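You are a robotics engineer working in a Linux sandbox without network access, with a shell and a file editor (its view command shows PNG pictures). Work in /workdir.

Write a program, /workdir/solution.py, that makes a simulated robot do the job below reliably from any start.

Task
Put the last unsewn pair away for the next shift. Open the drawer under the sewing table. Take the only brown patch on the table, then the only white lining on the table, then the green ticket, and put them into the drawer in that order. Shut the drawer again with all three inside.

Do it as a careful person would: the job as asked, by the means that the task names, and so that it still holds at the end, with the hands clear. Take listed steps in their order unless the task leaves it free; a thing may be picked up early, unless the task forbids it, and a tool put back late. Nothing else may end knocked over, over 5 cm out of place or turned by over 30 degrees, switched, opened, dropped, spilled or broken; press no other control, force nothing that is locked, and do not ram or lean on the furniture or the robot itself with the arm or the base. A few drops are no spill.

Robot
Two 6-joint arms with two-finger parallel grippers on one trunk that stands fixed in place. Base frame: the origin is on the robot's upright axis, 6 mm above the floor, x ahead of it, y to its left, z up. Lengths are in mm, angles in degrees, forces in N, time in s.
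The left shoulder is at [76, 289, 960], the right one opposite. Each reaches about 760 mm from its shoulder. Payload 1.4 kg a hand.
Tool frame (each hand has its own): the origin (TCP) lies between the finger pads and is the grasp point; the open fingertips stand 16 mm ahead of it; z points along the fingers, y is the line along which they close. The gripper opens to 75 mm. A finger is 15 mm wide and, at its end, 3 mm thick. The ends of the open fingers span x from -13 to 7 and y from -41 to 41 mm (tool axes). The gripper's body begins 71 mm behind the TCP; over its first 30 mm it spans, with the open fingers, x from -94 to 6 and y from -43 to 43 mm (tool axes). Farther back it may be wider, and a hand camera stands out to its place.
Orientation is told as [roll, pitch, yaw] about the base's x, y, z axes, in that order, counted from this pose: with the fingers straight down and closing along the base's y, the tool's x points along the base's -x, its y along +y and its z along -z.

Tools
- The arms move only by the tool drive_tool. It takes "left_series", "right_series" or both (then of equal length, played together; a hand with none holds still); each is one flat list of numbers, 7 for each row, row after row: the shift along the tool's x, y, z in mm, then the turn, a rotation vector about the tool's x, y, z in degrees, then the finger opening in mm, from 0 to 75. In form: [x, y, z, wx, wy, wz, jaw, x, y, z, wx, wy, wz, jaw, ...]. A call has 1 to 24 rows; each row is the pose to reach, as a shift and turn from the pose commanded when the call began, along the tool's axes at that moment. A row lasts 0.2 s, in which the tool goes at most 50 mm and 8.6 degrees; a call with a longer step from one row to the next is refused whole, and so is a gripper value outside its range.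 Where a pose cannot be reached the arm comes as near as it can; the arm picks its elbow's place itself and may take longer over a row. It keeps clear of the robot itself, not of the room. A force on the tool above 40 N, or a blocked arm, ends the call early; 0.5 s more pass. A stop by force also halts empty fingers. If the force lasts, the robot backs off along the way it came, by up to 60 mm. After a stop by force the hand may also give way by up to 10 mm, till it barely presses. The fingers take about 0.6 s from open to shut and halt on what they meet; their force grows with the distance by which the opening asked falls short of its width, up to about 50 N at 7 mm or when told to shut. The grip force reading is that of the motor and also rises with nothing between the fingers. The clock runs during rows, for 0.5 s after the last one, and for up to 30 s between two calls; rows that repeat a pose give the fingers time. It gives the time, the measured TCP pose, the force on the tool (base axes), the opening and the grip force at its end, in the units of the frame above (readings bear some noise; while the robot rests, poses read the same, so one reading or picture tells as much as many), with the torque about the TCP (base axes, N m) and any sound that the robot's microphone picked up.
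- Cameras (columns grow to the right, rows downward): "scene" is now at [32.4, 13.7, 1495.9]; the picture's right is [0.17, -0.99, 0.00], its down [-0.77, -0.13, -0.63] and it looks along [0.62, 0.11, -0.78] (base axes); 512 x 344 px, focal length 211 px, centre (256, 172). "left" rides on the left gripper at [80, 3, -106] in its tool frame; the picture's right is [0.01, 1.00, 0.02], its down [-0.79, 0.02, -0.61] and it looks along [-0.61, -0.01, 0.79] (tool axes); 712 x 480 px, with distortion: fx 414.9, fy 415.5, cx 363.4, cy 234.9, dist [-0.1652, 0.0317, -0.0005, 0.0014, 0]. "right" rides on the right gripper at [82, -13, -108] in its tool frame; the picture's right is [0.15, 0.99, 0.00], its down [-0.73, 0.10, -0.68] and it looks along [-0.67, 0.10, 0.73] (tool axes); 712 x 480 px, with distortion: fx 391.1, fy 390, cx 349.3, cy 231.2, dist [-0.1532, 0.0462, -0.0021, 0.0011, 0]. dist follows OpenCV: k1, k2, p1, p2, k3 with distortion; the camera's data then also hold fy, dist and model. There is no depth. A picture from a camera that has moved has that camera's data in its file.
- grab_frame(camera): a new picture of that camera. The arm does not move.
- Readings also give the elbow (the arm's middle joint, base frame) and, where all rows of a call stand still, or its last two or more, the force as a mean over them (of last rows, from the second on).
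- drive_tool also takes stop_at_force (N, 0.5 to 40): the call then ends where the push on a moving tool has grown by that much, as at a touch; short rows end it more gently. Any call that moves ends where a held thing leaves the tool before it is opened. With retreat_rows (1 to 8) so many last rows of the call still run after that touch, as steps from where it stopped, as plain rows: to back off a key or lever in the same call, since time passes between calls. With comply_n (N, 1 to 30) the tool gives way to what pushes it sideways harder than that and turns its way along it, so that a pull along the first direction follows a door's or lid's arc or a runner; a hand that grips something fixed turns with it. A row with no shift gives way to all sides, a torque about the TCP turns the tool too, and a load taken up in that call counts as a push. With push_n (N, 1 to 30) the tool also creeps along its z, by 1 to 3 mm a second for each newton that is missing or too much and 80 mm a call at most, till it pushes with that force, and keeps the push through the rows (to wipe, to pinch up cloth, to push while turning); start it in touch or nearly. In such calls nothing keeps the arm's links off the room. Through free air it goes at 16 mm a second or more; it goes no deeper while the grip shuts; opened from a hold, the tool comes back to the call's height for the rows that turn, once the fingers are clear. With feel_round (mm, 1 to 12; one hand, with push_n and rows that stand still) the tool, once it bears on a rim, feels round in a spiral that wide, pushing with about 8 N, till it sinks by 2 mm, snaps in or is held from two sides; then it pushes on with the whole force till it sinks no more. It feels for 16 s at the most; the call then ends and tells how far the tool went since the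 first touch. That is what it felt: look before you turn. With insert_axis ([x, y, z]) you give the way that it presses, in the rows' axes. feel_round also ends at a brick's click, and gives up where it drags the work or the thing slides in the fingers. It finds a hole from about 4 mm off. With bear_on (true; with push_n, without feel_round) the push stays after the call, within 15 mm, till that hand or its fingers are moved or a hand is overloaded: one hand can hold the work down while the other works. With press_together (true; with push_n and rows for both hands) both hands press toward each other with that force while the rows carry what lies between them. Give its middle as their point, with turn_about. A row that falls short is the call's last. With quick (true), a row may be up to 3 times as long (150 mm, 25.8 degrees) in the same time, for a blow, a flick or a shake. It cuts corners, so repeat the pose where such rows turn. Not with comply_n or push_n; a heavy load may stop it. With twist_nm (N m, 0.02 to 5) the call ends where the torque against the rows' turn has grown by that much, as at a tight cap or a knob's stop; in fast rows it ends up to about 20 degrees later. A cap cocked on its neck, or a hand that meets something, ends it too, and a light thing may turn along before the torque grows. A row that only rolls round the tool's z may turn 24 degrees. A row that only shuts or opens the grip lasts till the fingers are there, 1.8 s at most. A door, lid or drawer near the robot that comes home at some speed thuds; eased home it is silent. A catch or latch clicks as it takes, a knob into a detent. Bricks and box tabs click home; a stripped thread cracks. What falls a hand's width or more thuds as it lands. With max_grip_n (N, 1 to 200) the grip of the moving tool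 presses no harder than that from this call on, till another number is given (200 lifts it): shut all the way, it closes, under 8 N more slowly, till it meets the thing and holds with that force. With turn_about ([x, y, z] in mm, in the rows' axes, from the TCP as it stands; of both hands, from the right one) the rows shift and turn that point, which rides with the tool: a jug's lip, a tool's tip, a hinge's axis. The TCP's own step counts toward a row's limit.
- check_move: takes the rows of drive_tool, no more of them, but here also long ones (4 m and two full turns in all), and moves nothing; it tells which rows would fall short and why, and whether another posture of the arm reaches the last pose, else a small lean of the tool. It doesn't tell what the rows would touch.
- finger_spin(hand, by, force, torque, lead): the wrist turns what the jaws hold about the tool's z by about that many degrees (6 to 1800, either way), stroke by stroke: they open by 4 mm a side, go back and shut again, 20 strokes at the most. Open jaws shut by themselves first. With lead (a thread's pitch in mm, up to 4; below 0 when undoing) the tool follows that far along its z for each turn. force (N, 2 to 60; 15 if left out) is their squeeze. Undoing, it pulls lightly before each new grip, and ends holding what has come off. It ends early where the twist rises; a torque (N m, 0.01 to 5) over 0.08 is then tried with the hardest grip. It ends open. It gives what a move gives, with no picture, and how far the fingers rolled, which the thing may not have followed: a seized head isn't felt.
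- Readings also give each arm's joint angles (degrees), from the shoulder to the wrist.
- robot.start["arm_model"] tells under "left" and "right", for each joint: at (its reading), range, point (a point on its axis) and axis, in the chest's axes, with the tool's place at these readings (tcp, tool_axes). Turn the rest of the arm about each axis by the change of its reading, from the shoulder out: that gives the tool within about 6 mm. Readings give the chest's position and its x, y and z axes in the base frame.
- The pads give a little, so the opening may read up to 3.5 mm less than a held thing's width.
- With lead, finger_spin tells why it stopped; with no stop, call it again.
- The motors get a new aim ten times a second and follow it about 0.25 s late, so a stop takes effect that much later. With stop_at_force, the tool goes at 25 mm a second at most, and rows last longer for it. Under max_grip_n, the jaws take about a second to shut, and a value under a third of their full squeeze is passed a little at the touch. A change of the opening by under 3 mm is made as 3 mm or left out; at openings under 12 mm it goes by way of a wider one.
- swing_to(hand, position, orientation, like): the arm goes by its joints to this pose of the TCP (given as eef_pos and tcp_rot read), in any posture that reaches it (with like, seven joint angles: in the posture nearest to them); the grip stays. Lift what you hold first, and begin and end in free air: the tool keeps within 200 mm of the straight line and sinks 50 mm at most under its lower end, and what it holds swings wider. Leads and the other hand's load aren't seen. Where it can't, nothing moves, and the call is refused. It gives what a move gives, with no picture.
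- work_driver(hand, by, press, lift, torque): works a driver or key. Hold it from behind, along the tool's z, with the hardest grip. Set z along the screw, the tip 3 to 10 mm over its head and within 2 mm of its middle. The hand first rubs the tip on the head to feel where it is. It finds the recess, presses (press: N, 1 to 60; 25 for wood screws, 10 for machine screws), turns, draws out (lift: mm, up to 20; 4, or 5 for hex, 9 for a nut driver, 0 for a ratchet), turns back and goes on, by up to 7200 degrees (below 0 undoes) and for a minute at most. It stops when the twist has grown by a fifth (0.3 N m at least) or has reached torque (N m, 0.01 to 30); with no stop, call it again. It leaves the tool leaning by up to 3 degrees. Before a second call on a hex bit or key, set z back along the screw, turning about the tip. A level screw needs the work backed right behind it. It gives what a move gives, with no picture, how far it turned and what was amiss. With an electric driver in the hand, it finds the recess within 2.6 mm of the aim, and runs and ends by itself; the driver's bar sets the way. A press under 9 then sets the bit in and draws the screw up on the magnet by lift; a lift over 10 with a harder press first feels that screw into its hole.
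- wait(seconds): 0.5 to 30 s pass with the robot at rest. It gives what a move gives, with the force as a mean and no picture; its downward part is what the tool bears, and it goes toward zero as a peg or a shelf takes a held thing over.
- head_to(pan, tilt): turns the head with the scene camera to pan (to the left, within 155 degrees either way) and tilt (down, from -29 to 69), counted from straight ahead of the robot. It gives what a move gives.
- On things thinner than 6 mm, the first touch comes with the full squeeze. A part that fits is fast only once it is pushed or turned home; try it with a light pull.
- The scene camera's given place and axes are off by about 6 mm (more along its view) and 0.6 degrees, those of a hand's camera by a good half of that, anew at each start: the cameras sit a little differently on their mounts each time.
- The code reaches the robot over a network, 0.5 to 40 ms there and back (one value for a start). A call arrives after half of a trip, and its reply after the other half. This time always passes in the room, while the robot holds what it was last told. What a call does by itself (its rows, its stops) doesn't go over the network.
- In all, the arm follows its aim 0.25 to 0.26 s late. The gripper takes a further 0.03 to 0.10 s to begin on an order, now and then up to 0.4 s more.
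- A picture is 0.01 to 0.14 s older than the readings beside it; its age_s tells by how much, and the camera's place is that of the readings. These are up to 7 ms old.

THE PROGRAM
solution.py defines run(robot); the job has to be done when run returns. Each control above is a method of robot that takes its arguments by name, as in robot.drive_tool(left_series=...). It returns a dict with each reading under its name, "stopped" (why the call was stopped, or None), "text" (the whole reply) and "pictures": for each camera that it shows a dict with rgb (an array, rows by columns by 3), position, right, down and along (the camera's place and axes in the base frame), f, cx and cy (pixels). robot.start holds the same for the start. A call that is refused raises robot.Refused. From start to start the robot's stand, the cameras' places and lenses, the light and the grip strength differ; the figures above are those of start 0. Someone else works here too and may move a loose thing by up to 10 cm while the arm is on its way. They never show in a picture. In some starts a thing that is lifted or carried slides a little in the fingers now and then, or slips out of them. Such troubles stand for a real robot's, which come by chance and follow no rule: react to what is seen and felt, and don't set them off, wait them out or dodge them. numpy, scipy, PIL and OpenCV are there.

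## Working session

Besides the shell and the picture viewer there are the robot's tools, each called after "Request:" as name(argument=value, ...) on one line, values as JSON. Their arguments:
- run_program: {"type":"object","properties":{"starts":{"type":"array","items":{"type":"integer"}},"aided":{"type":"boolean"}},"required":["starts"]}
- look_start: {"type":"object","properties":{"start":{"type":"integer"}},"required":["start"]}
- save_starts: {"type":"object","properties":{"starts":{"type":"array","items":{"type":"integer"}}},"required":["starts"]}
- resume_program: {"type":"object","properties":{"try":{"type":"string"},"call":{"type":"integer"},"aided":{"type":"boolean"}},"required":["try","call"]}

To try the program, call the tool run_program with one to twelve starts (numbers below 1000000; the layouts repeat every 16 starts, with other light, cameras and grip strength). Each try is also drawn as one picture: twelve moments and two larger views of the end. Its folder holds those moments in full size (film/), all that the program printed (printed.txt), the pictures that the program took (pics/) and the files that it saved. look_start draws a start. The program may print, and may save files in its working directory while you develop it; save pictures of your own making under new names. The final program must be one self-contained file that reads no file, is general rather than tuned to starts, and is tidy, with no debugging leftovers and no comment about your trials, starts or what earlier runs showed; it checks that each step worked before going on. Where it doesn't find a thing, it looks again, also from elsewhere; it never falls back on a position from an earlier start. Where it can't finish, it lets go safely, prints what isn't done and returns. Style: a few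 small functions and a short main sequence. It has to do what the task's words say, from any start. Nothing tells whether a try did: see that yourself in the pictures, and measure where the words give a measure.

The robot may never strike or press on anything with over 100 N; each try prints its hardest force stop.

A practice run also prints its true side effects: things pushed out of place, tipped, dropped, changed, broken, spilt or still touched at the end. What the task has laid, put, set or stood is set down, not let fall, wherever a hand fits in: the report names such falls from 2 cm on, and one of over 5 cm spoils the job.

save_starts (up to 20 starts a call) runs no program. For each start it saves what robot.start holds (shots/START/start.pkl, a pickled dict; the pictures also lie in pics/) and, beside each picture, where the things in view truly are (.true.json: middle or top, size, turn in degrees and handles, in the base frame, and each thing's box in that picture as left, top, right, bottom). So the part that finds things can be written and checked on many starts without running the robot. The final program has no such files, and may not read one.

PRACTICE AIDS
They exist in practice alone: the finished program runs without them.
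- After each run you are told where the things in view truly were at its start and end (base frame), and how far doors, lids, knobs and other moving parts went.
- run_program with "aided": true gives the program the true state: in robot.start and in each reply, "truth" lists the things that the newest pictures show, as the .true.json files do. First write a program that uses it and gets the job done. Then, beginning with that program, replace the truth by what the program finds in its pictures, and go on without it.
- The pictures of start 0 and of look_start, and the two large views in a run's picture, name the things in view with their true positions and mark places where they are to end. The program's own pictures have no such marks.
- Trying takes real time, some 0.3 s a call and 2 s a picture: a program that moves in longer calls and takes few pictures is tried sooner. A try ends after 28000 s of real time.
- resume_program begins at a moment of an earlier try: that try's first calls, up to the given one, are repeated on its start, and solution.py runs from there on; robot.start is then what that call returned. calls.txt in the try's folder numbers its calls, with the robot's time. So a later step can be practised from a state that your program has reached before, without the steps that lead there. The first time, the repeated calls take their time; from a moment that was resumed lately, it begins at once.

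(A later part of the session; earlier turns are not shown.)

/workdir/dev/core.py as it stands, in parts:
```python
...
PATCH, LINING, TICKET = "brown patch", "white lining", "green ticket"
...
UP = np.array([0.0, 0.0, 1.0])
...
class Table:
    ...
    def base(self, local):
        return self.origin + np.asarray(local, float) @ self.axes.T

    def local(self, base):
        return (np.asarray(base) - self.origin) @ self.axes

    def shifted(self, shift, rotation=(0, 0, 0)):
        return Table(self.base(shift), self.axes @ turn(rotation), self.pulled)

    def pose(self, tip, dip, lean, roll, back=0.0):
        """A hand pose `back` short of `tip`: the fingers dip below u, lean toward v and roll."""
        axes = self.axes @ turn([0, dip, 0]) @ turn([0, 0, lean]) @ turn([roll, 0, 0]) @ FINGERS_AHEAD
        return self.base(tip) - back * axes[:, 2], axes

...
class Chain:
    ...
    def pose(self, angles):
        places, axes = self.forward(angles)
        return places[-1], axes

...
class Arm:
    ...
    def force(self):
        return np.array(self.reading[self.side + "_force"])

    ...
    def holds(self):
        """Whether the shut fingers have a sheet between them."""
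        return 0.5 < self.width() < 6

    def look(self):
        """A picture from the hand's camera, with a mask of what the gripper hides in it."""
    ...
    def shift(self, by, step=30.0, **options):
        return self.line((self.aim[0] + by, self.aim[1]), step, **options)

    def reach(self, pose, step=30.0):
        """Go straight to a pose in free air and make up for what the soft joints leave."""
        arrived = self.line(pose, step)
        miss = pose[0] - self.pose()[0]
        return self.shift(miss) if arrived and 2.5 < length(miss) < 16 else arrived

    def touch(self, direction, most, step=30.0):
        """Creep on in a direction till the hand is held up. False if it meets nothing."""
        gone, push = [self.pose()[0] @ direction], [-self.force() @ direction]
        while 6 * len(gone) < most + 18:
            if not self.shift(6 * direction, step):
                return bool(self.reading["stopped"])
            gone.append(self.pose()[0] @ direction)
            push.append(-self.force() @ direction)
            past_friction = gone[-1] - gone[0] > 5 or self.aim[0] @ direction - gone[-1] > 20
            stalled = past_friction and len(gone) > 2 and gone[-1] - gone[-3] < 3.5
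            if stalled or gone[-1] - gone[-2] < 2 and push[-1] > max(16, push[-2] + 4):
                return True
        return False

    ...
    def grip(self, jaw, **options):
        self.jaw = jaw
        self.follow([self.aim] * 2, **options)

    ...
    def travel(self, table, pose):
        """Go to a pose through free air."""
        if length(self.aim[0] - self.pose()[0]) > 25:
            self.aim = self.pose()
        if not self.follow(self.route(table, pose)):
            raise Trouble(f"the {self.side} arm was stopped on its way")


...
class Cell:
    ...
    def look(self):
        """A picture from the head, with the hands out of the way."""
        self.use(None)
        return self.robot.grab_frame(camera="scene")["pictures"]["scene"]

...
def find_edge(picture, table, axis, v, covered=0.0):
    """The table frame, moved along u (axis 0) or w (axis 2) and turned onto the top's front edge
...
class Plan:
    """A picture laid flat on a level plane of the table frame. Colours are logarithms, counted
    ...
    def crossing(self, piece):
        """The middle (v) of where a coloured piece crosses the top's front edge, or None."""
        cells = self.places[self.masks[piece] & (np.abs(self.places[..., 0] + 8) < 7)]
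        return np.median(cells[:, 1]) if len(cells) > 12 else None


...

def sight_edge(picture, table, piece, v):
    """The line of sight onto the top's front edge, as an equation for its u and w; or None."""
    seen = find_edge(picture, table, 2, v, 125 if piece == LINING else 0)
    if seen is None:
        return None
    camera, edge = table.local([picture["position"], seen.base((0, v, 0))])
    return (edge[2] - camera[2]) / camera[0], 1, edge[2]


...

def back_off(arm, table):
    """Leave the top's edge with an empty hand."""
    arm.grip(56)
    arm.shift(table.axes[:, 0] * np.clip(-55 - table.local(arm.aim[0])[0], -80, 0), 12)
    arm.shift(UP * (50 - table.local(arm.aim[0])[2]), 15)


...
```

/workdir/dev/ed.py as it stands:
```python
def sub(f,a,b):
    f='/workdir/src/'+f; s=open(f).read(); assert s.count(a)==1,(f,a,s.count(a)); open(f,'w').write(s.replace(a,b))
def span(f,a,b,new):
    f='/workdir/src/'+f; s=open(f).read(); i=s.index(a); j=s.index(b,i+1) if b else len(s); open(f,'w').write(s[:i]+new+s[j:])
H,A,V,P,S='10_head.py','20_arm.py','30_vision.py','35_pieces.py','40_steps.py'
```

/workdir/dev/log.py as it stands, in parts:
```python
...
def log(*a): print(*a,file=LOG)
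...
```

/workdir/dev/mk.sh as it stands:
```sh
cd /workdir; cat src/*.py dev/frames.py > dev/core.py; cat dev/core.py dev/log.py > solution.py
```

View /workdir/dev/o.png

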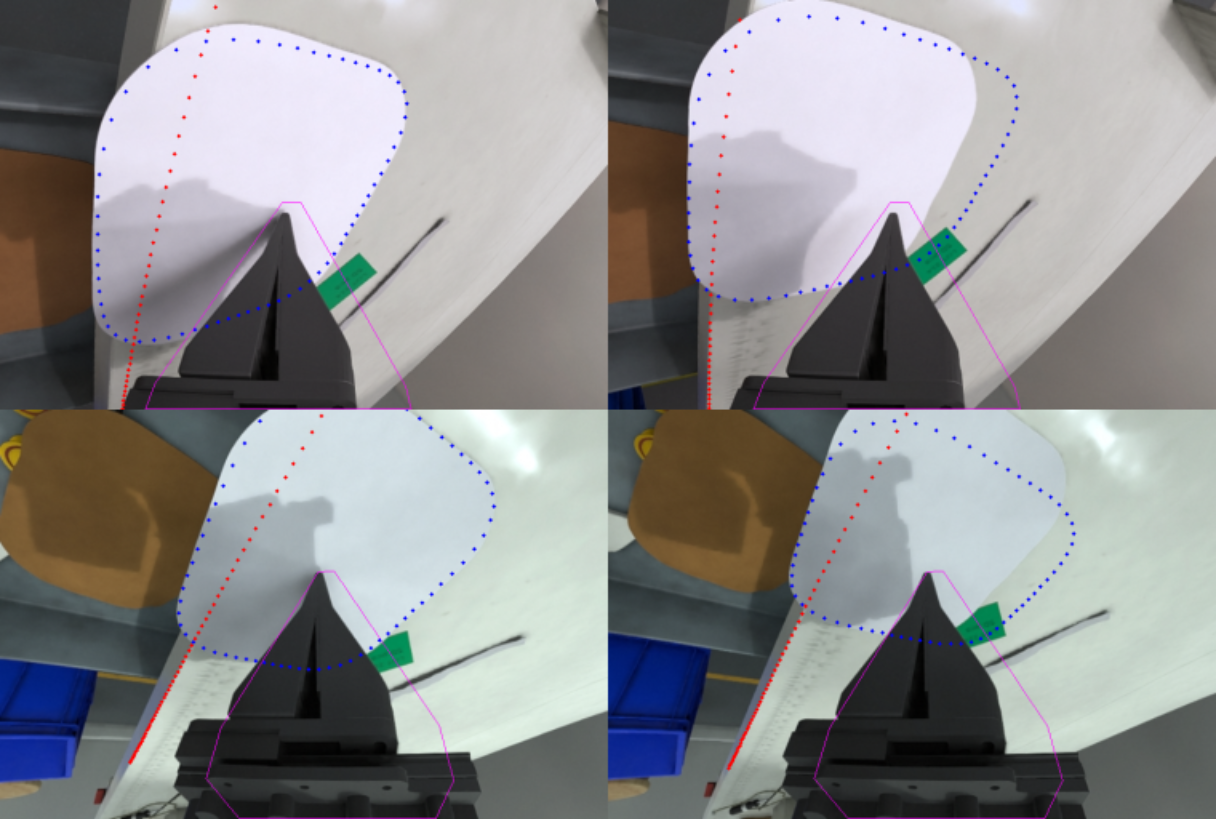

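```bash
cd /workdir/dev; cat > tk.py <<'E'
# per take: face against the prior, sag during the touch, hardest push
import sys,re,glob,numpy as np
def nums(s): return [np.array(x.split(),float) for x in re.findall(r'\[([^\]]*)\]',s)]
R=[]
for a in sys.argv[1:]:
  for d in sorted(glob.glob('/workdir/runs/'+a+'*')):
    T=[];pr=None
    for l in open(d+'/log.txt'):
        if ' take/travel ' in l: p=nums(l); pr=p[0][0]+p[1][0]+55; T=[]
        elif 'take/touch' in l: T.append(nums(l))
        elif 'take/reach' in l and not T: w0=nums(l)[0][2]
        elif ' take/grip ' in l and 'PIC' not in l and T:
            R.append((T[-1][0][0]-28*np.sin(np.radians(T[-1][2][0]))-pr,T[-1][0][2]-w0,-T[-1][3][0],float(l.split(' w ')[1].split()[0])))
R=np.array(R); print(len(R))
for n,c in zip(('face','sag','push','width'),R.T): print(n,np.round(np.percentile(c,[0,2,10,50,90,98,100]),1))
E
python3 tk.py 012 013 014 016 017
cat > e.py <<'E'
from ed import *
span(S,"def sight_edge(","def back_off",'''def sight_rim(picture, table, piece, v):
    """The table frame at the height at which a hand before the top sees its edge, and where (v)
    the piece juts out in it or None."""
    edge = find_edge(picture, table, 2, v, 125 if piece == LINING else 0)
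    if edge is None:
        return table, None
    table = table.shifted(UP * table.local(edge.base((0, v, 0))))
    return table, v if piece == LINING else Plan(picture, table).crossing(piece)


def take(arm, table, piece, v, stance):
    """Grip the part that juts out by its faces. Gives the table as this hand finds it, or None."""
    arm.jaw = 56
    arm.travel(table, table.pose((-55, v, 50), *stance))
    for u in (-58, -26):
        picture = arm.look()
        table, v = sight_rim(picture, table, piece, v)
        if v is None:
            return None
        arm.reach(table.pose((u, v, 3), *stance), 15)
    if not arm.touch(table.axes[:, 0], 60):  # the lower fingertip meets the top's front face
        return None
    face = table.local(arm.pose()[0])[0] - arm.jaw / 2 * np.sin(np.radians(stance[0]))
    table, v = sight_rim(picture, table.shifted((face, 0, 0)), piece, v)
    if v is None:
        return None
    arm.reach(table.pose((-2, v, 9), *stance), 8)
    arm.grip(0)
    return table if arm.holds() else None


''')
span(A,"        gone, push = [self.pose()","                return bool(",'''        start, gone, push = self.pose()[0], [0.0], [-self.force() @ direction]
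        while 6 * len(gone) < most + 18:
            drift = self.pose()[0] - start - gone[-1] * direction
            if not self.shift(6 * direction - drift / 2, step):
''')
sub(A,"gone.append(self.pose()[0] @ direction)","gone.append((self.pose()[0] - start) @ direction)")
sub(A,"gone[-1] - gone[0] > 5 or self.aim[0] @ direction - gone[-1] > 20","gone[-1] > 5 or (self.aim[0] - self.pose()[0]) @ direction > 20")
E
python3 e.py; sh mk.sh; grep -n -A18 "def touch" core.py
```

```text
94
face [-13.7 -13.2  -8.8  -0.8   7.1  16.4  19.3]
sag [-17.4 -10.9  -1.2   1.2   3.1   4.2   4.4]
push [ 0.   7.   8.3 13.5 19.  25.6 31. ]
width [ 1.   1.1  1.2  1.5  1.7  8.2 47. ]
268:    def touch(self, direction, most, step=30.0):
269-        """Creep on in a direction till the hand is held up. False if it meets nothing."""
270-        start, gone, push = self.pose()[0], [0.0], [-self.force() @ direction]
271-        while 6 * len(gone) < most + 18:
272-            drift = self.pose()[0] - start - gone[-1] * direction
273-            if not self.shift(6 * direction - drift / 2, step):
274-                return bool(self.reading["stopped"])
275-            gone.append((self.pose()[0] - start) @ direction)
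276-            push.append(-self.force() @ direction)
277-            past_friction = gone[-1] > 5 or (self.aim[0] - self.pose()[0]) @ direction > 20
278-            stalled = past_friction and len(gone) > 2 and gone[-1] - gone[-3] < 3.5
279-            if stalled or gone[-1] - gone[-2] < 2 and push[-1] > max(16, push[-2] + 4):
280-                return True
281-        return False
282-
283-    def relax(self):
284-        """Stop pressing on what the hand touches."""
285-        self.line(self.pose(), 12)
286-
```

```bash
cd /workdir; for f in $(grep -l "heard" runs/017*/log.txt); do grep -B6 -A3 heard $f | sed -E 's/ +/ /g; s/shut_drawer.//' | cut -c1-130; echo; done
```

```text
 > find_handle 2.18 [ -2.8 -10.2 1. 1.8 -3.2 -1. ]
336 440.0 move_drawer/grip_handle/reach l [-216. -14.7 -80.8] aim [2 0 0] [ 80 -16 91] F [-3 1 3] w 34.0 0
337 441.1 move_drawer/grip_handle/grip l [-212. -15.2 -80.2] aim [-2 0 -1] [ 80 -16 90] F [-1 2 2] w 9.7 60
338 445.0 move_drawer l [-19.9 -12.5 -72.7] aim [ 5 -6 -4] [ 43 -14 89] F [-9 0 11] w 9.8 60
339 445.7 move_drawer l [-13.8 -12.4 -72.5] aim [ 5 -6 -5] [ 42 -14 89] F [-10 0 11] w 9.7 60
340 447.8 move_drawer/touch/shift l [ -7. -12.8 -72. ] aim [ 4 -6 -5] [ 41 -14 89] F [-8 1 9] w 9.7 60
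341 450.0 move_drawer/touch/shift l [ -2.6 -12.9 -72.1] aim [ 6 -6 -5] [ 41 -14 89] F [-13 1 12] w 9.7 60 !! heard: thud
342 452.1 move_drawer/touch/shift l [ -2.4 -12.3 -72.7] aim [12 -7 -4] [ 42 -14 89] F [-24 2 18] w 9.7 60
343 453.0 move_drawer/relax l [ -2.7 -12.6 -71.7] aim [ 0 0 -1] [ 42 -14 89] F [-2 0 3] w 9.7 60
344 454.1 move_drawer/grip l [ -2.8 -13.1 -71.7] aim [ 0 1 -1] [ 42 -14 89] F [-2 1 1] w 29.7 0

214 276.1 grip_handle/reach/shift r [-200.3 -4.7 -95.7] aim [ 1 -1 -7] [50 0 90] F [-5 4 8] w 34.3 0
215 277.2 move_drawer/grip_handle/grip r [-200. -5.9 -97.9] aim [ 0 0 -4] [49 0 89] F [-4 3 5] w 9.5 60
216 280.9 move_drawer r [-20.1 -3. -94.6] aim [ 7 -4 -2] [43 1 89] F [-12 7 8] w 9.5 60
217 281.6 move_drawer r [-12.8 -2.8 -94.6] aim [ 8 -4 -2] [42 1 89] F [-9 5 8] w 9.4 60
218 283.7 move_drawer/touch/shift r [ -7.5 -2.8 -94.1] aim [ 8 -4 -3] [42 1 89] F [-8 3 5] w 9.4 60
219 285.8 move_drawer/touch/shift r [ -1.4 -2.9 -93.9] aim [ 8 -4 -3] [42 1 89] F [-9 4 5] w 9.4 60
220 287.9 move_drawer/touch/shift r [ 3.6 -2.7 -94.1] aim [ 9 -5 -3] [42 1 89] F [-12 5 7] w 9.4 60 !! heard: thud
221 290.1 move_drawer/touch/shift r [ 3.8 -2.5 -94.7] aim [15 -5 -2] [43 2 89] F [-16 7 11] w 9.4 60
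222 292.2 move_drawer/touch/shift r [ 3.9 -1.9 -95.2] aim [21 -6 -2] [44 3 89] F [-20 7 13] w 9.4 61
223 293.1 move_drawer/relax r [ 3.1 -2. -93.7] aim [ 1 0 -2] [44 3 89] F [ 5 -6 -2] w 9.4 60

239 319.7 move_drawer l [-42.9 0.1 -98.3] aim [16 -3 4] [ 45 0 -94] F [-12 -1 11] w 9.6 58
240 320.6 move_drawer l [-26. 0.6 -98.2] aim [15 -4 4] [ 42 0 -94] F [-12 0 12] w 9.9 57
241 322.8 move_drawer/touch/shift l [-18.9 0.9 -98.4] aim [14 -4 4] [ 41 0 -94] F [-12 -1 10] w 9.6 58
242 324.9 move_drawer/touch/shift l [-13.3 1. -98.2] aim [14 -4 4] [ 41 0 -94] F [-12 0 10] w 9.6 58
243 327.0 move_drawer/touch/shift l [ -7.2 0.9 -98.1] aim [14 -4 4] [ 41 0 -94] F [-11 1 10] w 9.6 58
244 329.1 move_drawer/touch/shift l [ -1. 1. -97.8] aim [14 -4 4] [ 41 0 -94] F [-12 0 10] w 9.6 58
245 331.2 move_drawer/touch/shift l [ 0.9 1.2 -98.4] aim [18 -4 4] [ 42 -1 -94] F [-20 -1 15] w 9.6 58 !! heard: thud
246 332.1 move_drawer/relax l [ 0.2 1.5 -97.7] aim [ 1 0 -1] [ 41 -1 -95] F [-2 0 0] w 9.6 58
247 333.2 move_drawer/grip l [ 0.2 1.9 -98. ] aim [ 1 -1 0] [ 42 -1 -95] F [0 1 0] w 29.8 0
248 334.5 move_drawer/shift l [-39.4 1.1 -71.9] aim [3 1 7] [ 42 0 -95] F [ 3 0 -4] w 29.8 0
```

Request:
run_program(starts=[322,323,339,344,346,348,351,341], aided=true)

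```text
start 322: the program ran to its end; ended at 383 s after 293 calls; force stops 0; side effects: none; picture: runs/018_start322/film.png
truly, at the start (base frame, mm): table drawer middle [656.0, 17.0, 661.0], slid to 40.1 (shut 0.0, open 230.0); brown patch middle [704.0, -106.0, 758.0], its own corners [[619.0, -82.0, 758.0], [696.0, -193.0, 758.0], [789.0, -129.0, 758.0], [711.0, -18.0, 758.0]], 100% lying open; white lining middle [501.0, 102.0, 757.0], its own corners [[416.0, 113.0, 757.0], [506.0, 16.0, 757.0], [585.0, 98.0, 757.0], [496.0, 186.0, 757.0]], 100% lying open; green bundle ticket middle [637.0, 43.0, 757.0], its own corners [[609.0, 65.0, 757.0], [614.0, 13.0, 757.0], [665.0, 21.0, 757.0], [660.0, 72.0, 757.0]], 100% lying open; silver bobbin middle [505.0, 6.0, 654.0], turned -45.0 degrees; silver bobbin middle [533.0, -22.0, 654.0], turned -15.0 degrees; silver bobbin middle [562.0, -50.0, 654.0], turned 15.0 degrees; gold bobbin middle [565.0, 10.0, 654.0], turned -25.0 degrees
truly, at the end (base frame, mm): table drawer middle [684.0, 46.0, 661.0], slid to -0.0 (shut 0.0, open 230.0); brown patch middle [655.0, 27.0, 655.0], its own corners [[573.0, 58.0, 663.0], [640.0, -59.0, 657.0], [737.0, -3.0, 652.0], [669.0, 114.0, 650.0]], 100% lying open; white lining middle [670.0, -1.0, 657.0], its own corners [[588.0, -17.0, 665.0], [702.0, -80.0, 655.0], [750.0, 22.0, 649.0], [638.0, 77.0, 654.0]], 100% lying open; green bundle ticket middle [675.0, 24.0, 656.0], its own corners [[640.0, 31.0, 656.0], [667.0, -12.0, 659.0], [710.0, 17.0, 656.0], [682.0, 61.0, 654.0]], 100% lying open
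truly, parts that move: table drawer slides from 0 (shut) to 230 (open) mm: 40.1 at the start, -0 to 207 on the way, -0 at the end; bobbin slide plate slides from 0 (shut) to 50 (open) mm: 0 at the start, 0 to 0 on the way, 0 at the end; presser foot slides from 0 (shut) to 12 (open) mm: 12 at the start, 12 to 12 on the way, 12 at the end; foot lifter lever turns from 0 (shut) to 80 (open) degrees: 80 at the start, 80 to 80 on the way, 80 at the end; foot pressure knob turns from -180 (shut) to 180 (open) degrees: 0 at the start, 0 to 0 on the way, 0 at the end; needle bar slides from -1 (shut) to 32 (open) mm: 0 at the start, 0 to 0 on the way, 0 at the end; feed dog slides from -5 (shut) to 5 (open) mm: 0 at the start, 0 to 0 on the way, 0 at the end; main tension knob turns from -180 (shut) to 180 (open) degrees: 0 at the start, 0 to 0 on the way, 0 at the end
The patch, the lining and the ticket lie in the shut drawer.

start 323: the program ran to its end; ended at 441 s after 305 calls; force stops 0; side effects: none; picture: runs/018_start323/film.png
truly, at the start (base frame, mm): table drawer middle [538.0, -169.0, 672.0], slid to 33.2 (shut 0.0, open 230.0); brown patch middle [414.0, -221.0, 768.0], its own corners [[432.0, -135.0, 768.0], [326.0, -219.0, 768.0], [396.0, -307.0, 768.0], [502.0, -222.0, 768.0]], 100% lying open; white lining middle [606.0, -4.0, 768.0], its own corners [[611.0, 81.0, 768.0], [522.0, -15.0, 768.0], [609.0, -88.0, 768.0], [691.0, 7.0, 768.0]], 100% lying open; green bundle ticket middle [557.0, -144.0, 768.0], its own corners [[577.0, -114.0, 768.0], [526.0, -123.0, 768.0], [537.0, -173.0, 768.0], [588.0, -165.0, 768.0]], 100% lying open; upper tension knob middle [302.0, -415.0, 992.0], turned to -0.0 degrees (shut -180.0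, open 180.0); main tension knob middle [309.0, -414.0, 877.0], turned to 0.0 degrees (shut -180.0, open 180.0); presser foot middle [400.0, -433.0, 809.0], slid to 12.0 (shut 0.0, open 12.0); bobbin slide plate middle [417.0, -394.0, 768.0], slid to 0.0 (shut 0.0, open 50.0); feed dog middle [391.0, -425.0, 766.0], slid to 0.0 (shut -5.0, open 5.0); grey tie strip middle [574.0, -215.0, 769.0], its own corners [[533.0, -173.0, 768.0], [687.0, -174.0, 768.0], [688.0, -188.0, 768.0], [546.0, -177.0, 768.0]], 100% lying open; white tailor chalk middle [414.0, -154.0, 663.0], turned -131.0 degrees; gold bobbin middle [499.0, -109.0, 665.0], turned -91.0 degrees; silver bobbin middle [465.0, -80.0, 665.0], turned -71.0 degrees; silver bobbin middle [491.0, -50.0, 665.0], turned -101.0 degrees; silver bobbin middle [517.0, -19.0, 665.0], turned -131.0 degrees; gold bobbin middle [525.0, -79.0, 665.0], turned -111.0 degrees
truly, at the end (base frame, mm): table drawer middle [563.0, -191.0, 672.0], slid to 0.0 (shut 0.0, open 230.0); brown patch middle [562.0, -189.0, 663.0], its own corners [[583.0, -104.0, 664.0], [475.0, -184.0, 666.0], [541.0, -274.0, 660.0], [650.0, -194.0, 660.0]], 100% lying open; white lining middle [550.0, -170.0, 666.0], its own corners [[536.0, -87.0, 675.0], [470.0, -200.0, 669.0], [571.0, -252.0, 661.0], [629.0, -141.0, 661.0]], 100% lying open; green bundle ticket middle [566.0, -191.0, 665.0], its own corners [[577.0, -157.0, 665.0], [530.0, -179.0, 667.0], [554.0, -224.0, 666.0], [601.0, -203.0, 663.0]], 100% lying open; slower key middle [86.0, -646.0, 982.0], slid to -0.0 (shut 0.0, open 2.0); faster key middle [67.0, -667.0, 982.0], slid to -0.0 (shut 0.0, open 2.0); counter reset key middle [49.0, -688.0, 982.0], slid to -0.0 (shut 0.0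, open 2.0); winder latch middle [255.0, -598.0, 1030.0], turned to 0.0 degrees (shut 0.0, open 22.0); gold bobbin middle [269.0, -579.0, 1032.0], turned -131.0 degrees; bobbin winder spindle middle [269.0, -579.0, 1027.0], turned to 0.0 degrees (shut 0.0, open 360.0); lamp key middle [49.0, -688.0, 946.0], slid to -0.0 (shut 0.0, open 2.0); handwheel middle [113.0, -749.0, 964.0], turned to -0.0 degrees (shut 0.0, open 360.0); upper tension knob middle [302.0, -415.0, 992.0], turned to -0.0 degrees (shut -180.0, open 180.0); reverse lever middle [116.0, -626.0, 841.0], turned to -0.0 degrees (shut 0.0, open 25.0); foot pressure knob middle [409.0, -437.0, 1039.0], turned to 0.0 degrees (shut -180.0, open 180.0); black screwdriver middle [104.0, -578.0, 774.0], turned 21.0 degrees
truly, parts that move: table drawer slides from 0 (shut) to 230 (open) mm: 33.2 at the start, -0 to 215.2 on the way, 0 at the end; upper tension knob turns from -180 (shut) to 180 (open) degrees: -0 at the start, -0 to -0 on the way, -0 at the end; main tension knob turns from -180 (shut) to 180 (open) degrees: 0 at the start, 0 to 0 on the way, 0 at the end; presser foot slides from 0 (shut) to 12 (open) mm: 12 at the start, 12 to 12 on the way, 12 at the end; bobbin slide plate slides from 0 (shut) to 50 (open) mm: 0 at the start, 0 to 0 on the way, 0 at the end; feed dog slides from -5 (shut) to 5 (open) mm: 0 at the start, 0 to 0 on the way, 0 at the end; stitch length dial turns from -90 (shut) to 90 (open) degrees: -30 at the start, -30 to -30 on the way, -30 at the end; reverse lever turns from 0 (shut) to 25 (open) degrees: -0 at the start, -0 to -0 on the way, -0 at the end
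The patch, the lining and the ticket lie in the shut drawer.

start 339: the program ran to its end; ended at 409 s after 278 calls; force stops 0; side effects: none; picture: runs/018_start339/film.png
truly, at the start (base frame, mm): table drawer middle [538.0, -169.0, 672.0], slid to 33.2 (shut 0.0, open 230.0); brown patch middle [414.0, -221.0, 768.0], its own corners [[432.0, -135.0, 768.0], [326.0, -219.0, 768.0], [396.0, -307.0, 768.0], [502.0, -222.0, 768.0]], 100% lying open; white lining middle [606.0, -4.0, 768.0], its own corners [[611.0, 81.0, 768.0], [522.0, -15.0, 768.0], [609.0, -88.0, 768.0], [691.0, 7.0, 768.0]], 100% lying open; green bundle ticket middle [557.0, -144.0, 768.0], its own corners [[577.0, -114.0, 768.0], [526.0, -123.0, 768.0], [537.0, -173.0, 768.0], [588.0, -165.0, 768.0]], 100% lying open; upper tension knob middle [302.0, -415.0, 992.0], turned to -0.0 degrees (shut -180.0, open 180.0); main tension knob middle [309.0, -414.0, 877.0], turned to 0.0 degrees (shut -180.0, open 180.0); white tailor chalk middle [414.0, -154.0, 663.0], turned -131.0 degrees; bobbin slide plate middle [417.0, -394.0, 768.0], slid to 0.0 (shut 0.0, open 50.0); presser foot middle [400.0, -433.0, 809.0], slid to 12.0 (shut 0.0, open 12.0); grey tie strip middle [574.0, -215.0, 769.0], its own corners [[533.0, -173.0, 768.0], [687.0, -174.0, 768.0], [688.0, -188.0, 768.0], [546.0, -177.0, 768.0]], 100% lying open; feed dog middle [391.0, -425.0, 766.0], slid to 0.0 (shut -5.0, open 5.0); silver bobbin middle [465.0, -80.0, 665.0], turned -71.0 degrees; silver bobbin middle [491.0, -50.0, 665.0], turned -101.0 degrees; silver bobbin middle [517.0, -19.0, 665.0], turned -131.0 degrees; gold bobbin middle [551.0, -49.0, 665.0], turned -131.0 degrees
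truly, at the end (base frame, mm): table drawer middle [563.0, -191.0, 672.0], slid to 0.2 (shut 0.0, open 230.0); brown patch middle [556.0, -196.0, 664.0], its own corners [[586.0, -113.0, 664.0], [469.0, -180.0, 669.0], [524.0, -278.0, 661.0], [642.0, -211.0, 660.0]], 100% lying open; white lining middle [547.0, -184.0, 666.0], its own corners [[576.0, -104.0, 668.0], [463.0, -171.0, 670.0], [527.0, -265.0, 663.0], [631.0, -196.0, 661.0]], 100% lying open; green bundle ticket middle [546.0, -191.0, 667.0], its own corners [[562.0, -160.0, 667.0], [513.0, -175.0, 671.0], [530.0, -223.0, 667.0], [580.0, -208.0, 664.0]], 100% lying open; slower key middle [86.0, -646.0, 982.0], slid to -0.0 (shut 0.0, open 2.0); faster key middle [67.0, -667.0, 982.0], slid to -0.0 (shut 0.0, open 2.0); counter reset key middle [49.0, -688.0, 982.0], slid to -0.0 (shut 0.0, open 2.0); winder latch middle [255.0, -598.0, 1030.0], turned to 0.0 degrees (shut 0.0, open 22.0); gold bobbin middle [269.0, -579.0, 1032.0], turned -131.0 degrees; bobbin winder spindle middle [269.0, -579.0, 1027.0], turned to 0.0 degrees (shut 0.0, open 360.0); lamp key middle [49.0, -688.0, 946.0], slid to -0.0 (shut 0.0, open 2.0); handwheel middle [113.0, -749.0, 964.0], turned to -0.0 degrees (shut 0.0, open 360.0); upper tension knob middle [302.0, -415.0, 992.0], turned to -0.0 degrees (shut -180.0, open 180.0); reverse lever middle [116.0, -626.0, 841.0], turned to -0.0 degrees (shut 0.0, open 25.0); foot pressure knob middle [409.0, -437.0, 1039.0], turned to 0.0 degrees (shut -180.0, open 180.0); black screwdriver middle [104.0, -578.0, 774.0], turned 21.0 degrees
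truly, parts that move: table drawer slides from 0 (shut) to 230 (open) mm: 33.2 at the start, -0 to 195.6 on the way, 0.2 at the end; upper tension knob turns from -180 (shut) to 180 (open) degrees: -0 at the start, -0 to -0 on the way, -0 at the end; main tension knob turns from -180 (shut) to 180 (open) degrees: 0 at the start, 0 to 0 on the way, 0 at the end; bobbin slide plate slides from 0 (shut) to 50 (open) mm: 0 at the start, 0 to 0 on the way, 0 at the end; presser foot slides from 0 (shut) to 12 (open) mm: 12 at the start, 12 to 12 on the way, 12 at the end; feed dog slides from -5 (shut) to 5 (open) mm: 0 at the start, 0 to 0 on the way, 0 at the end; reverse lever turns from 0 (shut) to 25 (open) degrees: -0 at the start, -0 to -0 on the way, -0 at the end; foot pressure knob turns from -180 (shut) to 180 (open) degrees: 0 at the start, 0 to 0 on the way, 0 at the end
The patch, the lining and the ticket lie in the shut drawer.

start 344: the program ran to its end; ended at 433 s after 290 calls; force stops 0; side effects: none; picture: runs/018_start344/film.png
truly, at the start (base frame, mm): table drawer middle [636.0, -51.0, 668.0], slid to 0.0 (shut 0.0, open 230.0); brown patch middle [541.0, -170.0, 765.0], its own corners [[499.0, -92.0, 765.0], [472.0, -225.0, 765.0], [582.0, -247.0, 765.0], [609.0, -114.0, 765.0]], 100% lying open; white lining middle [549.0, 120.0, 764.0], its own corners [[498.0, 189.0, 764.0], [491.0, 57.0, 764.0], [605.0, 57.0, 764.0], [606.0, 183.0, 764.0]], 100% lying open; green bundle ticket middle [601.0, -19.0, 764.0], its own corners [[597.0, 17.0, 764.0], [563.0, -23.0, 764.0], [604.0, -54.0, 764.0], [638.0, -15.0, 764.0]], 100% lying open; upper tension knob middle [580.0, -390.0, 989.0], turned to -0.0 degrees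 (shut -180.0, open 180.0); main tension knob middle [585.0, -385.0, 874.0], turned to 0.0 degrees (shut -180.0, open 180.0)
truly, at the end (base frame, mm): table drawer middle [636.0, -51.0, 668.0], slid to 0.0 (shut 0.0, open 230.0); brown patch middle [635.0, -52.0, 660.0], its own corners [[593.0, 25.0, 663.0], [567.0, -107.0, 668.0], [676.0, -130.0, 657.0], [703.0, 3.0, 657.0]], 100% lying open; white lining middle [633.0, -64.0, 662.0], its own corners [[553.0, -38.0, 674.0], [622.0, -149.0, 663.0], [714.0, -83.0, 658.0], [643.0, 20.0, 658.0]], 100% lying open
truly, parts that move: table drawer slides from 0 (shut) to 230 (open) mm: 0 at the start, 0 to 175.7 on the way, 0 at the end; upper tension knob turns from -180 (shut) to 180 (open) degrees: -0 at the start, -0 to -0 on the way, -0 at the end; main tension knob turns from -180 (shut) to 180 (open) degrees: 0 at the start, 0 to 0 on the way, 0 at the end; foot pressure knob turns from -180 (shut) to 180 (open) degrees: 0 at the start, 0 to 0 on the way, 0 at the end; foot lifter lever turns from 0 (shut) to 80 (open) degrees: 80 at the start, 80 to 80 on the way, 80 at the end; bobbin slide plate slides from 0 (shut) to 50 (open) mm: 0 at the start, 0 to 0 on the way, 0 at the end; winder latch turns from 0 (shut) to 22 (open) degrees: 0 at the start, 0 to 0 on the way, 0 at the end; stitch length dial turns from -90 (shut) to 90 (open) degrees: -30 at the start, -30 to -30 on the way, -30 at the end
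The patch, the lining and the ticket lie in the shut drawer.

start 346: the program ran to its end; ended at 338 s after 250 calls; force stops 0; side effects: none; picture: runs/018_start346/film.png
truly, at the start (base frame, mm): table drawer middle [661.0, -28.0, 655.0], slid to 39.0 (shut 0.0, open 230.0); brown patch middle [603.0, -147.0, 752.0], its own corners [[562.0, -69.0, 752.0], [533.0, -201.0, 752.0], [643.0, -225.0, 752.0], [672.0, -93.0, 752.0]], 100% lying open; white lining middle [616.0, 143.0, 751.0], its own corners [[567.0, 212.0, 751.0], [557.0, 81.0, 751.0], [671.0, 79.0, 751.0], [675.0, 204.0, 751.0]], 100% lying open; green bundle ticket middle [666.0, 3.0, 751.0], its own corners [[663.0, 39.0, 751.0], [628.0, 0.0, 751.0], [669.0, -32.0, 751.0], [703.0, 7.0, 751.0]], 100% lying open; upper tension knob middle [638.0, -368.0, 976.0], turned to -0.0 degrees (shut -180.0, open 180.0); silver bobbin middle [550.0, 75.0, 648.0], turned -92.0 degrees; gold bobbin middle [595.0, 74.0, 648.0], turned -92.0 degrees; silver bobbin middle [548.0, -5.0, 648.0], turned -32.0 degrees; white tailor chalk middle [555.0, -95.0, 646.0], turned -92.0 degrees; gold bobbin middle [594.0, 34.0, 648.0], turned -72.0 degrees
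truly, at the end (base frame, mm): table drawer middle [700.0, -30.0, 655.0], slid to 0.0 (shut 0.0, open 230.0); brown patch middle [700.0, -35.0, 646.0], its own corners [[668.0, 46.0, 647.0], [627.0, -82.0, 649.0], [733.0, -117.0, 644.0], [775.0, 12.0, 644.0]], 100% lying open; white lining middle [663.0, -55.0, 650.0], its own corners [[590.0, -12.0, 655.0], [635.0, -135.0, 651.0], [739.0, -90.0, 645.0], [690.0, 25.0, 646.0]], 100% lying open; green bundle ticket middle [694.0, -51.0, 649.0], its own corners [[691.0, -15.0, 650.0], [656.0, -54.0, 652.0], [696.0, -86.0, 648.0], [731.0, -48.0, 645.0]], 100% lying open
truly, parts that move: table drawer slides from 0 (shut) to 230 (open) mm: 39 at the start, -0 to 213 on the way, 0 at the end; upper tension knob turns from -180 (shut) to 180 (open) degrees: -0 at the start, -0 to -0 on the way, -0 at the end; main tension knob turns from -180 (shut) to 180 (open) degrees: 0 at the start, 0 to 0 on the way, 0 at the end; foot pressure knob turns from -180 (shut) to 180 (open) degrees: 0 at the start, 0 to 0 on the way, 0 at the end; stitch length dial turns from -90 (shut) to 90 (open) degrees: -30 at the start, -30 to -30 on the way, -30 at the end; needle bar slides from -1 (shut) to 32 (open) mm: 0 at the start, 0 to 0 on the way, 0 at the end; presser foot slides from 0 (shut) to 12 (open) mm: 12 at the start, 12 to 12 on the way, 12 at the end; reverse lever turns from 0 (shut) to 25 (open) degrees: -0 at the start, -0 to -0 on the way, -0 at the end
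The patch, the lining and the ticket lie in the shut drawer.

start 348: the program ran to its end; ended at 406 s after 297 calls; force stops 0; side effects: none; picture: runs/018_start348/film.png
truly, at the start (base frame, mm): table drawer middle [409.0, 478.0, 659.0], slid to 0.0 (shut 0.0, open 230.0); brown patch middle [526.0, 380.0, 755.0], its own corners [[448.0, 340.0, 755.0], [580.0, 311.0, 755.0], [604.0, 420.0, 755.0], [472.0, 450.0, 755.0]], 100% lying open; white lining middle [237.0, 393.0, 755.0], its own corners [[167.0, 344.0, 755.0], [298.0, 334.0, 755.0], [301.0, 448.0, 755.0], [175.0, 452.0, 755.0]], 100% lying open; green bundle ticket middle [376.0, 443.0, 755.0], its own corners [[341.0, 440.0, 755.0], [380.0, 406.0, 755.0], [412.0, 446.0, 755.0], [373.0, 480.0, 755.0]], 100% lying open; grey tie strip middle [421.0, 500.0, 756.0], its own corners [[414.0, 442.0, 755.0], [319.0, 563.0, 755.0], [329.0, 573.0, 755.0], [409.0, 455.0, 755.0]], 100% lying open; bobbin slide plate middle [659.0, 491.0, 756.0], slid to 0.0 (shut 0.0, open 50.0); foot pressure knob middle [697.0, 512.0, 1026.0], turned to 0.0 degrees (shut -180.0, open 180.0); presser foot middle [700.0, 502.0, 796.0], slid to 12.0 (shut 0.0, open 12.0); main tension knob middle [742.0, 420.0, 864.0], turned to 0.0 degrees (shut -180.0, open 180.0); foot lifter lever middle [709.0, 569.0, 870.0], turned to 80.0 degrees (shut 0.0, open 80.0)
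truly, at the end (base frame, mm): table drawer middle [409.0, 478.0, 659.0], slid to 0.0 (shut 0.0, open 230.0); brown patch middle [386.0, 466.0, 652.0], its own corners [[310.0, 423.0, 658.0], [443.0, 399.0, 658.0], [462.0, 509.0, 647.0], [329.0, 532.0, 647.0]], 100% lying open; drawer under the table top [408.0, 442.0, 647.0], turned -2.0 degrees; white lining middle [431.0, 477.0, 652.0], its own corners [[359.0, 432.0, 657.0], [490.0, 416.0, 656.0], [497.0, 529.0, 647.0], [372.0, 538.0, 648.0]], 100% lying open; green bundle ticket middle [418.0, 471.0, 653.0], its own corners [[385.0, 456.0, 655.0], [433.0, 436.0, 656.0], [450.0, 485.0, 652.0], [402.0, 505.0, 650.0]], 100% lying open
truly, parts that move: table drawer slides from 0 (shut) to 230 (open) mm: 0 at the start, 0 to 203.2 on the way, 0 at the end; bobbin slide plate slides from 0 (shut) to 50 (open) mm: 0 at the start, 0 to 0 on the way, 0 at the end; foot pressure knob turns from -180 (shut) to 180 (open) degrees: 0 at the start, 0 to 0 on the way, 0 at the end; presser foot slides from 0 (shut) to 12 (open) mm: 12 at the start, 12 to 12 on the way, 12 at the end; main tension knob turns from -180 (shut) to 180 (open) degrees: 0 at the start, 0 to 0 on the way, 0 at the end; foot lifter lever turns from 0 (shut) to 80 (open) degrees: 80 at the start, 80 to 80 on the way, 80 at the end; needle bar slides from -1 (shut) to 32 (open) mm: 0 at the start, 0 to 0 on the way, 0 at the end; feed dog slides from -5 (shut) to 5 (open) mm: 0 at the start, 0 to 0 on the way, 0 at the end
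The patch, the lining and the ticket lie in the shut drawer.

start 351: the program ran to its end; ended at 350 s after 247 calls; force stops 0; side effects: none; picture: runs/018_start351/film.png
truly, at the start (base frame, mm): table drawer middle [616.0, -157.0, 663.0], slid to 41.0 (shut 0.0, open 230.0); brown patch middle [558.0, -275.0, 760.0], its own corners [[519.0, -196.0, 760.0], [488.0, -328.0, 760.0], [597.0, -354.0, 760.0], [628.0, -222.0, 760.0]], 100% lying open; white lining middle [575.0, 15.0, 759.0], its own corners [[527.0, 85.0, 759.0], [516.0, -46.0, 759.0], [629.0, -50.0, 759.0], [635.0, 75.0, 759.0]], 100% lying open; green bundle ticket middle [623.0, -126.0, 759.0], its own corners [[621.0, -90.0, 759.0], [586.0, -129.0, 759.0], [626.0, -161.0, 759.0], [661.0, -123.0, 759.0]], 100% lying open; white tailor chalk middle [509.0, -222.0, 654.0], turned -92.0 degrees; silver bobbin middle [503.0, -132.0, 656.0], turned -32.0 degrees; silver bobbin middle [505.0, -92.0, 656.0], turned -62.0 degrees; gold bobbin middle [548.0, -134.0, 656.0], turned -52.0 degrees; silver bobbin middle [507.0, -52.0, 656.0], turned -92.0 degrees; gold bobbin middle [550.0, -94.0, 656.0], turned -72.0 degrees; grey tie strip middle [680.0, -171.0, 761.0], its own corners [[622.0, -163.0, 760.0], [744.0, -70.0, 759.0], [753.0, -80.0, 759.0], [635.0, -158.0, 759.0]], 100% lying open; gold bobbin middle [552.0, -54.0, 656.0], turned -92.0 degrees; foot pressure knob middle [687.0, -448.0, 1030.0], turned to 0.0 degrees (shut -180.0, open 180.0); needle bar middle [666.0, -450.0, 835.0], slid to 0.0 (shut -1.0, open 32.0); bobbin slide plate middle [667.0, -409.0, 760.0], slid to 0.0 (shut 0.0, open 50.0)
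truly, at the end (base frame, mm): table drawer middle [657.0, -159.0, 663.0], slid to 0.0 (shut 0.0, open 230.0); brown patch middle [646.0, -168.0, 655.0], its own corners [[624.0, -83.0, 656.0], [566.0, -204.0, 659.0], [667.0, -253.0, 653.0], [725.0, -131.0, 652.0]], 100% lying open; white lining middle [625.0, -169.0, 658.0], its own corners [[578.0, -99.0, 666.0], [566.0, -230.0, 659.0], [679.0, -234.0, 653.0], [685.0, -109.0, 653.0]], 100% lying open; green bundle ticket middle [620.0, -169.0, 662.0], its own corners [[611.0, -135.0, 663.0], [584.0, -179.0, 666.0], [629.0, -203.0, 660.0], [656.0, -159.0, 657.0]], 100% lying open
truly, parts that move: table drawer slides from 0 (shut) to 230 (open) mm: 41 at the start, -0 to 178.1 on the way, 0 at the end; foot pressure knob turns from -180 (shut) to 180 (open) degrees: 0 at the start, 0 to 0 on the way, 0 at the end; needle bar slides from -1 (shut) to 32 (open) mm: 0 at the start, 0 to 0 on the way, 0 at the end; bobbin slide plate slides from 0 (shut) to 50 (open) mm: 0 at the start, 0 to 0 on the way, 0 at the end; feed dog slides from -5 (shut) to 5 (open) mm: 0 at the start, 0 to 0 on the way, 0 at the end; upper tension knob turns from -180 (shut) to 180 (open) degrees: -0 at the start, -0 to -0 on the way, -0 at the end; main tension knob turns from -180 (shut) to 180 (open) degrees: 0 at the start, 0 to 0 on the way, 0 at the end; presser foot slides from 0 (shut) to 12 (open) mm: 12 at the start, 12 to 12 on the way, 12 at the end
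The patch, the lining and the ticket lie in the shut drawer.

start 341: the program ran to its end; ended at 324 s after 240 calls; force stops 0; side effects: none; picture: runs/018_start341/film.png
truly, at the start (base frame, mm): table drawer middle [538.0, 49.0, 664.0], slid to 44.5 (shut 0.0, open 230.0); brown patch middle [576.0, -75.0, 760.0], its own corners [[494.0, -43.0, 760.0], [559.0, -161.0, 760.0], [658.0, -107.0, 760.0], [592.0, 12.0, 760.0]], 100% lying open; white lining middle [395.0, 152.0, 760.0], its own corners [[312.0, 171.0, 760.0], [391.0, 66.0, 760.0], [478.0, 140.0, 760.0], [398.0, 237.0, 760.0]], 100% lying open; green bundle ticket middle [524.0, 79.0, 760.0], its own corners [[499.0, 104.0, 760.0], [498.0, 52.0, 760.0], [550.0, 55.0, 760.0], [550.0, 107.0, 760.0]], 100% lying open; silver bobbin middle [437.0, -8.0, 657.0], turned 10.0 degrees; silver bobbin middle [411.0, 23.0, 657.0], turned -20.0 degrees; silver bobbin middle [386.0, 54.0, 657.0], turned -50.0 degrees; white tailor chalk middle [502.0, -71.0, 655.0], turned -50.0 degrees; grey tie strip middle [597.0, 84.0, 761.0], its own corners [[549.0, 51.0, 760.0], [576.0, 202.0, 760.0], [590.0, 201.0, 760.0], [555.0, 63.0, 760.0]], 100% lying open
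truly, at the end (base frame, mm): table drawer middle [572.0, 78.0, 664.0], slid to 0.0 (shut 0.0, open 230.0); brown patch middle [529.0, 68.0, 658.0], its own corners [[449.0, 104.0, 666.0], [509.0, -17.0, 660.0], [609.0, 33.0, 655.0], [548.0, 154.0, 652.0]], 100% lying open; white lining middle [540.0, 81.0, 659.0], its own corners [[457.0, 66.0, 669.0], [571.0, 2.0, 662.0], [621.0, 104.0, 652.0], [508.0, 160.0, 653.0]], 100% lying open
truly, parts that move: table drawer slides from 0 (shut) to 230 (open) mm: 44.5 at the start, -0 to 208.6 on the way, 0 at the end; main tension knob turns from -180 (shut) to 180 (open) degrees: 0 at the start, 0 to 0 on the way, 0 at the end; presser foot slides from 0 (shut) to 12 (open) mm: 12 at the start, 12 to 12 on the way, 12 at the end; bobbin slide plate slides from 0 (shut) to 50 (open) mm: 0 at the start, 0 to 0 on the way, 0 at the end; stitch length dial turns from -90 (shut) to 90 (open) degrees: -30 at the start, -30 to -30 on the way, -30 at the end; foot pressure knob turns from -180 (shut) to 180 (open) degrees: 0 at the start, 0 to 0 on the way, 0 at the end; reverse lever turns from 0 (shut) to 25 (open) degrees: -0 at the start, -0 to -0 on the way, -0 at the end; needle bar slides from -1 (shut) to 32 (open) mm: 0 at the start, 0 to 0 on the way, 0 at the end
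The patch, the lining and the ticket lie in the shut drawer.
```

```bash
cd /workdir; ls; wc -l src/*.py; python3 dev/dg.py 018; cd dev; python3 tk.py 018
```

```text
dev
pics
runs
shots
solution.py
src
start0
  108 src/10_head.py
  273 src/20_arm.py
  152 src/30_vision.py
   90 src/35_pieces.py
  380 src/40_steps.py
 1003 total
018_start322 
  13:Hr215,42,50,0,90 h2.38 h1.42 w9.6 
  32:Sr45,0,-65 58:Tr-75,12,-15,90,-115,70 over=17 w1.7 top8 top-91 IN brown [ -56    4 -103] 
  93:Sr55,15,50 124:Tr84,18,0,90,-115,70 over=19 w1.4 top17 top-81 IN white [ -64  -28 -101] 
  158:Sl75,-30,-35 192:Tr6,12,0,90,-70,50 over=21 200:noCross 
  207:Sr65,0,-50 235:Tr-21,12,0,90,-70,50 over=19 w1.4 top12 top-99 IN green [ -64   -8 -101] 
  271:Hr0,50,42,0,90 h2.74 h2.17 w9.9
018_start323 
  13:Hl215,42,80,-30,90 h1.33 h1.35 w9.8 
  37:Sr75,0,-50 60:Tr-62,24,0,-90,-115,70 over=14 w1.5 top10 top-91 IN brown [ -58    1 -104] 
  93:Sl55,0,65 
  123:Sr75,15,35 
  150:Sr105,30,45 
  154:Sr95,15,35 171:Tl103,24,-15,90,-115,70 over=14 w1.5 top12 top-72 IN white [ -79    6 -101] 
  210:Sr65,0,35 243:Tl31,24,0,-90,-70,50 over=22 w1.0 top21 top-101 IN green [ -47    2 -103] 
  283:Hl0,80,42,-15,90 h2.05 h1.91 w9.8
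018_start339 
  13:Hl200,42,80,-30,90 h1.08 h1.64 w9.9 
  34:Sr75,0,-50 57:Tr-42,24,0,-90,-100,70 over=16 w1.5 top16 top-86 IN brown [ -41   -8 -104] 
  92:Sl55,15,50 
  123:Sr65,0,35 144:Tl98,24,-15,90,-100,70 over=18 w1.5 top17 top-93 IN white [ -56   -4 -101] 
  183:Sr75,0,35 215:Tl59,24,0,-90,-70,60 over=22 w1.2 top15 top-97 IN green [ -43  -12 -101] 
  256:Hl0,80,42,-15,90 h2.48 h2.04 w9.6
018_start341 
  13:Hr215,42,80,15,90 h2.61 h2.52 w9.8 
  34:Sr65,0,50 58:Tr-94,24,0,90,-115,70 over=12 w1.7 top13 top-92 IN brown [ -60   21 -103] 
  92:Sl75,0,50 120:Tl18,24,-15,90,-100,70 over=19 w1.4 top12 top-90 IN white [ -57   24 -102] 
  154:Sr65,0,50 180:Tr-15,30,0,90,-70,50 over=21 w1.1 top16 top-95 IN green [ -46   -2 -102] 
  215:Hr0,80,42,15,-90 h2.35 h2.05 w9.8
018_start344 
  13:Hr185,42,80,-15,-90 h2.06 h2.10 w9.9 
  34:Sr75,0,50 57:Tl-83,30,0,90,-85,70 over=15 w1.7 top13 top-92 IN brown [ -27   -2 -103] 
  99:Sl65,0,50 126:Tr71,24,-15,-90,-85,70 over=27 w1.5 top11 top-75 IN white [ -30  -14 -101] 
  165:Sr65,15,50 194:Tr33,24,-15,-90,-70,70 over=21 w1.5 top11 top-93 IN green [-36 -26 -99] 
  229:Hr0,80,42,0,-90 h1.12 h1.75 w9.5 240:!!shut_drawer/move_drawer  stopped in row 14 (right hand): the held thing left the tool; the commanded pose is now the measured one 
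  258:Hl0,42,42,0,90 h2.02 h2.05 w9.8
018_start346 
  13:Hr215,42,70,0,-90 h2.20 h1.98 w9.7 
  34:Sr65,0,50 58:Tr-89,12,-15,-90,-100,70 over=22 w1.6 top14 top-78 IN brown [ -41   -1 -105] 
  94:Sl55,0,65 122:Tl93,12,0,90,-115,70 over=29 w1.6 top14 top-66 IN white [ -76  -22 -101] 
  155:Sr45,0,65 187:Tr23,12,0,-90,-70,50 over=22 w1.5 top8 top-88 IN green [ -52  -21 -103] 
  223:Hl0,70,42,0,90 h2.53 h2.56 w9.8
018_start348 
  14:Hl215,42,70,0,90 h1.97 h2.14 w9.8 
  38:Sl75,0,50 63:Tl-99,24,-15,90,-100,70 over=14 w1.6 top17 top-78 IN brown [ -55   23 -103] 
  95:Sl75,15,35 125:Tl69,30,0,90,-100,70 over=8 w1.4 top14 top-94 IN white [ -47  -23 -103] 
  158:Sl75,0,50 192:Tl26,24,-15,90,-70,60 over=21 w1.3 top15 top-99 IN green [ -45   -9 -102] 
  223:Hl0,60,42,0,90 h3.12 h2.69 w9.8 
  249:Hl0,35,42,0,90 h2.34 h2.04 w9.8 
  271:Hl0,42,42,-30,90 h1.94 h1.57 w9.8
018_start351 
  13:Hl185,42,80,0,90 h2.51 h2.48 w9.8 
  37:Sr75,0,50 60:Tr-96,30,-15,-90,-85,70 over=21 w1.8 top19 top-83 IN brown [ -32   -7 -103] 93:NONE 
  93:Sl75,-30,-90 
  97:Sl65,-30,-50 124:Tr91,30,0,-90,-85,70 over=18 w1.4 top18 top-72 IN white [ -52  -10 -100] 
  162:Sr65,0,50 192:Tr32,18,-15,-90,-70,70 over=22 w1.4 top12 top-93 IN green [-49 -11 -98] 
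  225:Hr0,70,42,-15,-90 h1.99 h1.90 w9.8
24
face [-11.6 -11.4  -9.1  -2.6   8.4  10.2  10.9]
sag [-4.8 -3.5 -1.7 -0.6  0.   0.4  0.7]
push [ 7.   7.   7.3 12.  21.7 23.1 24. ]
width [1.  1.  1.2 1.5 1.7 1.8 1.8]
```

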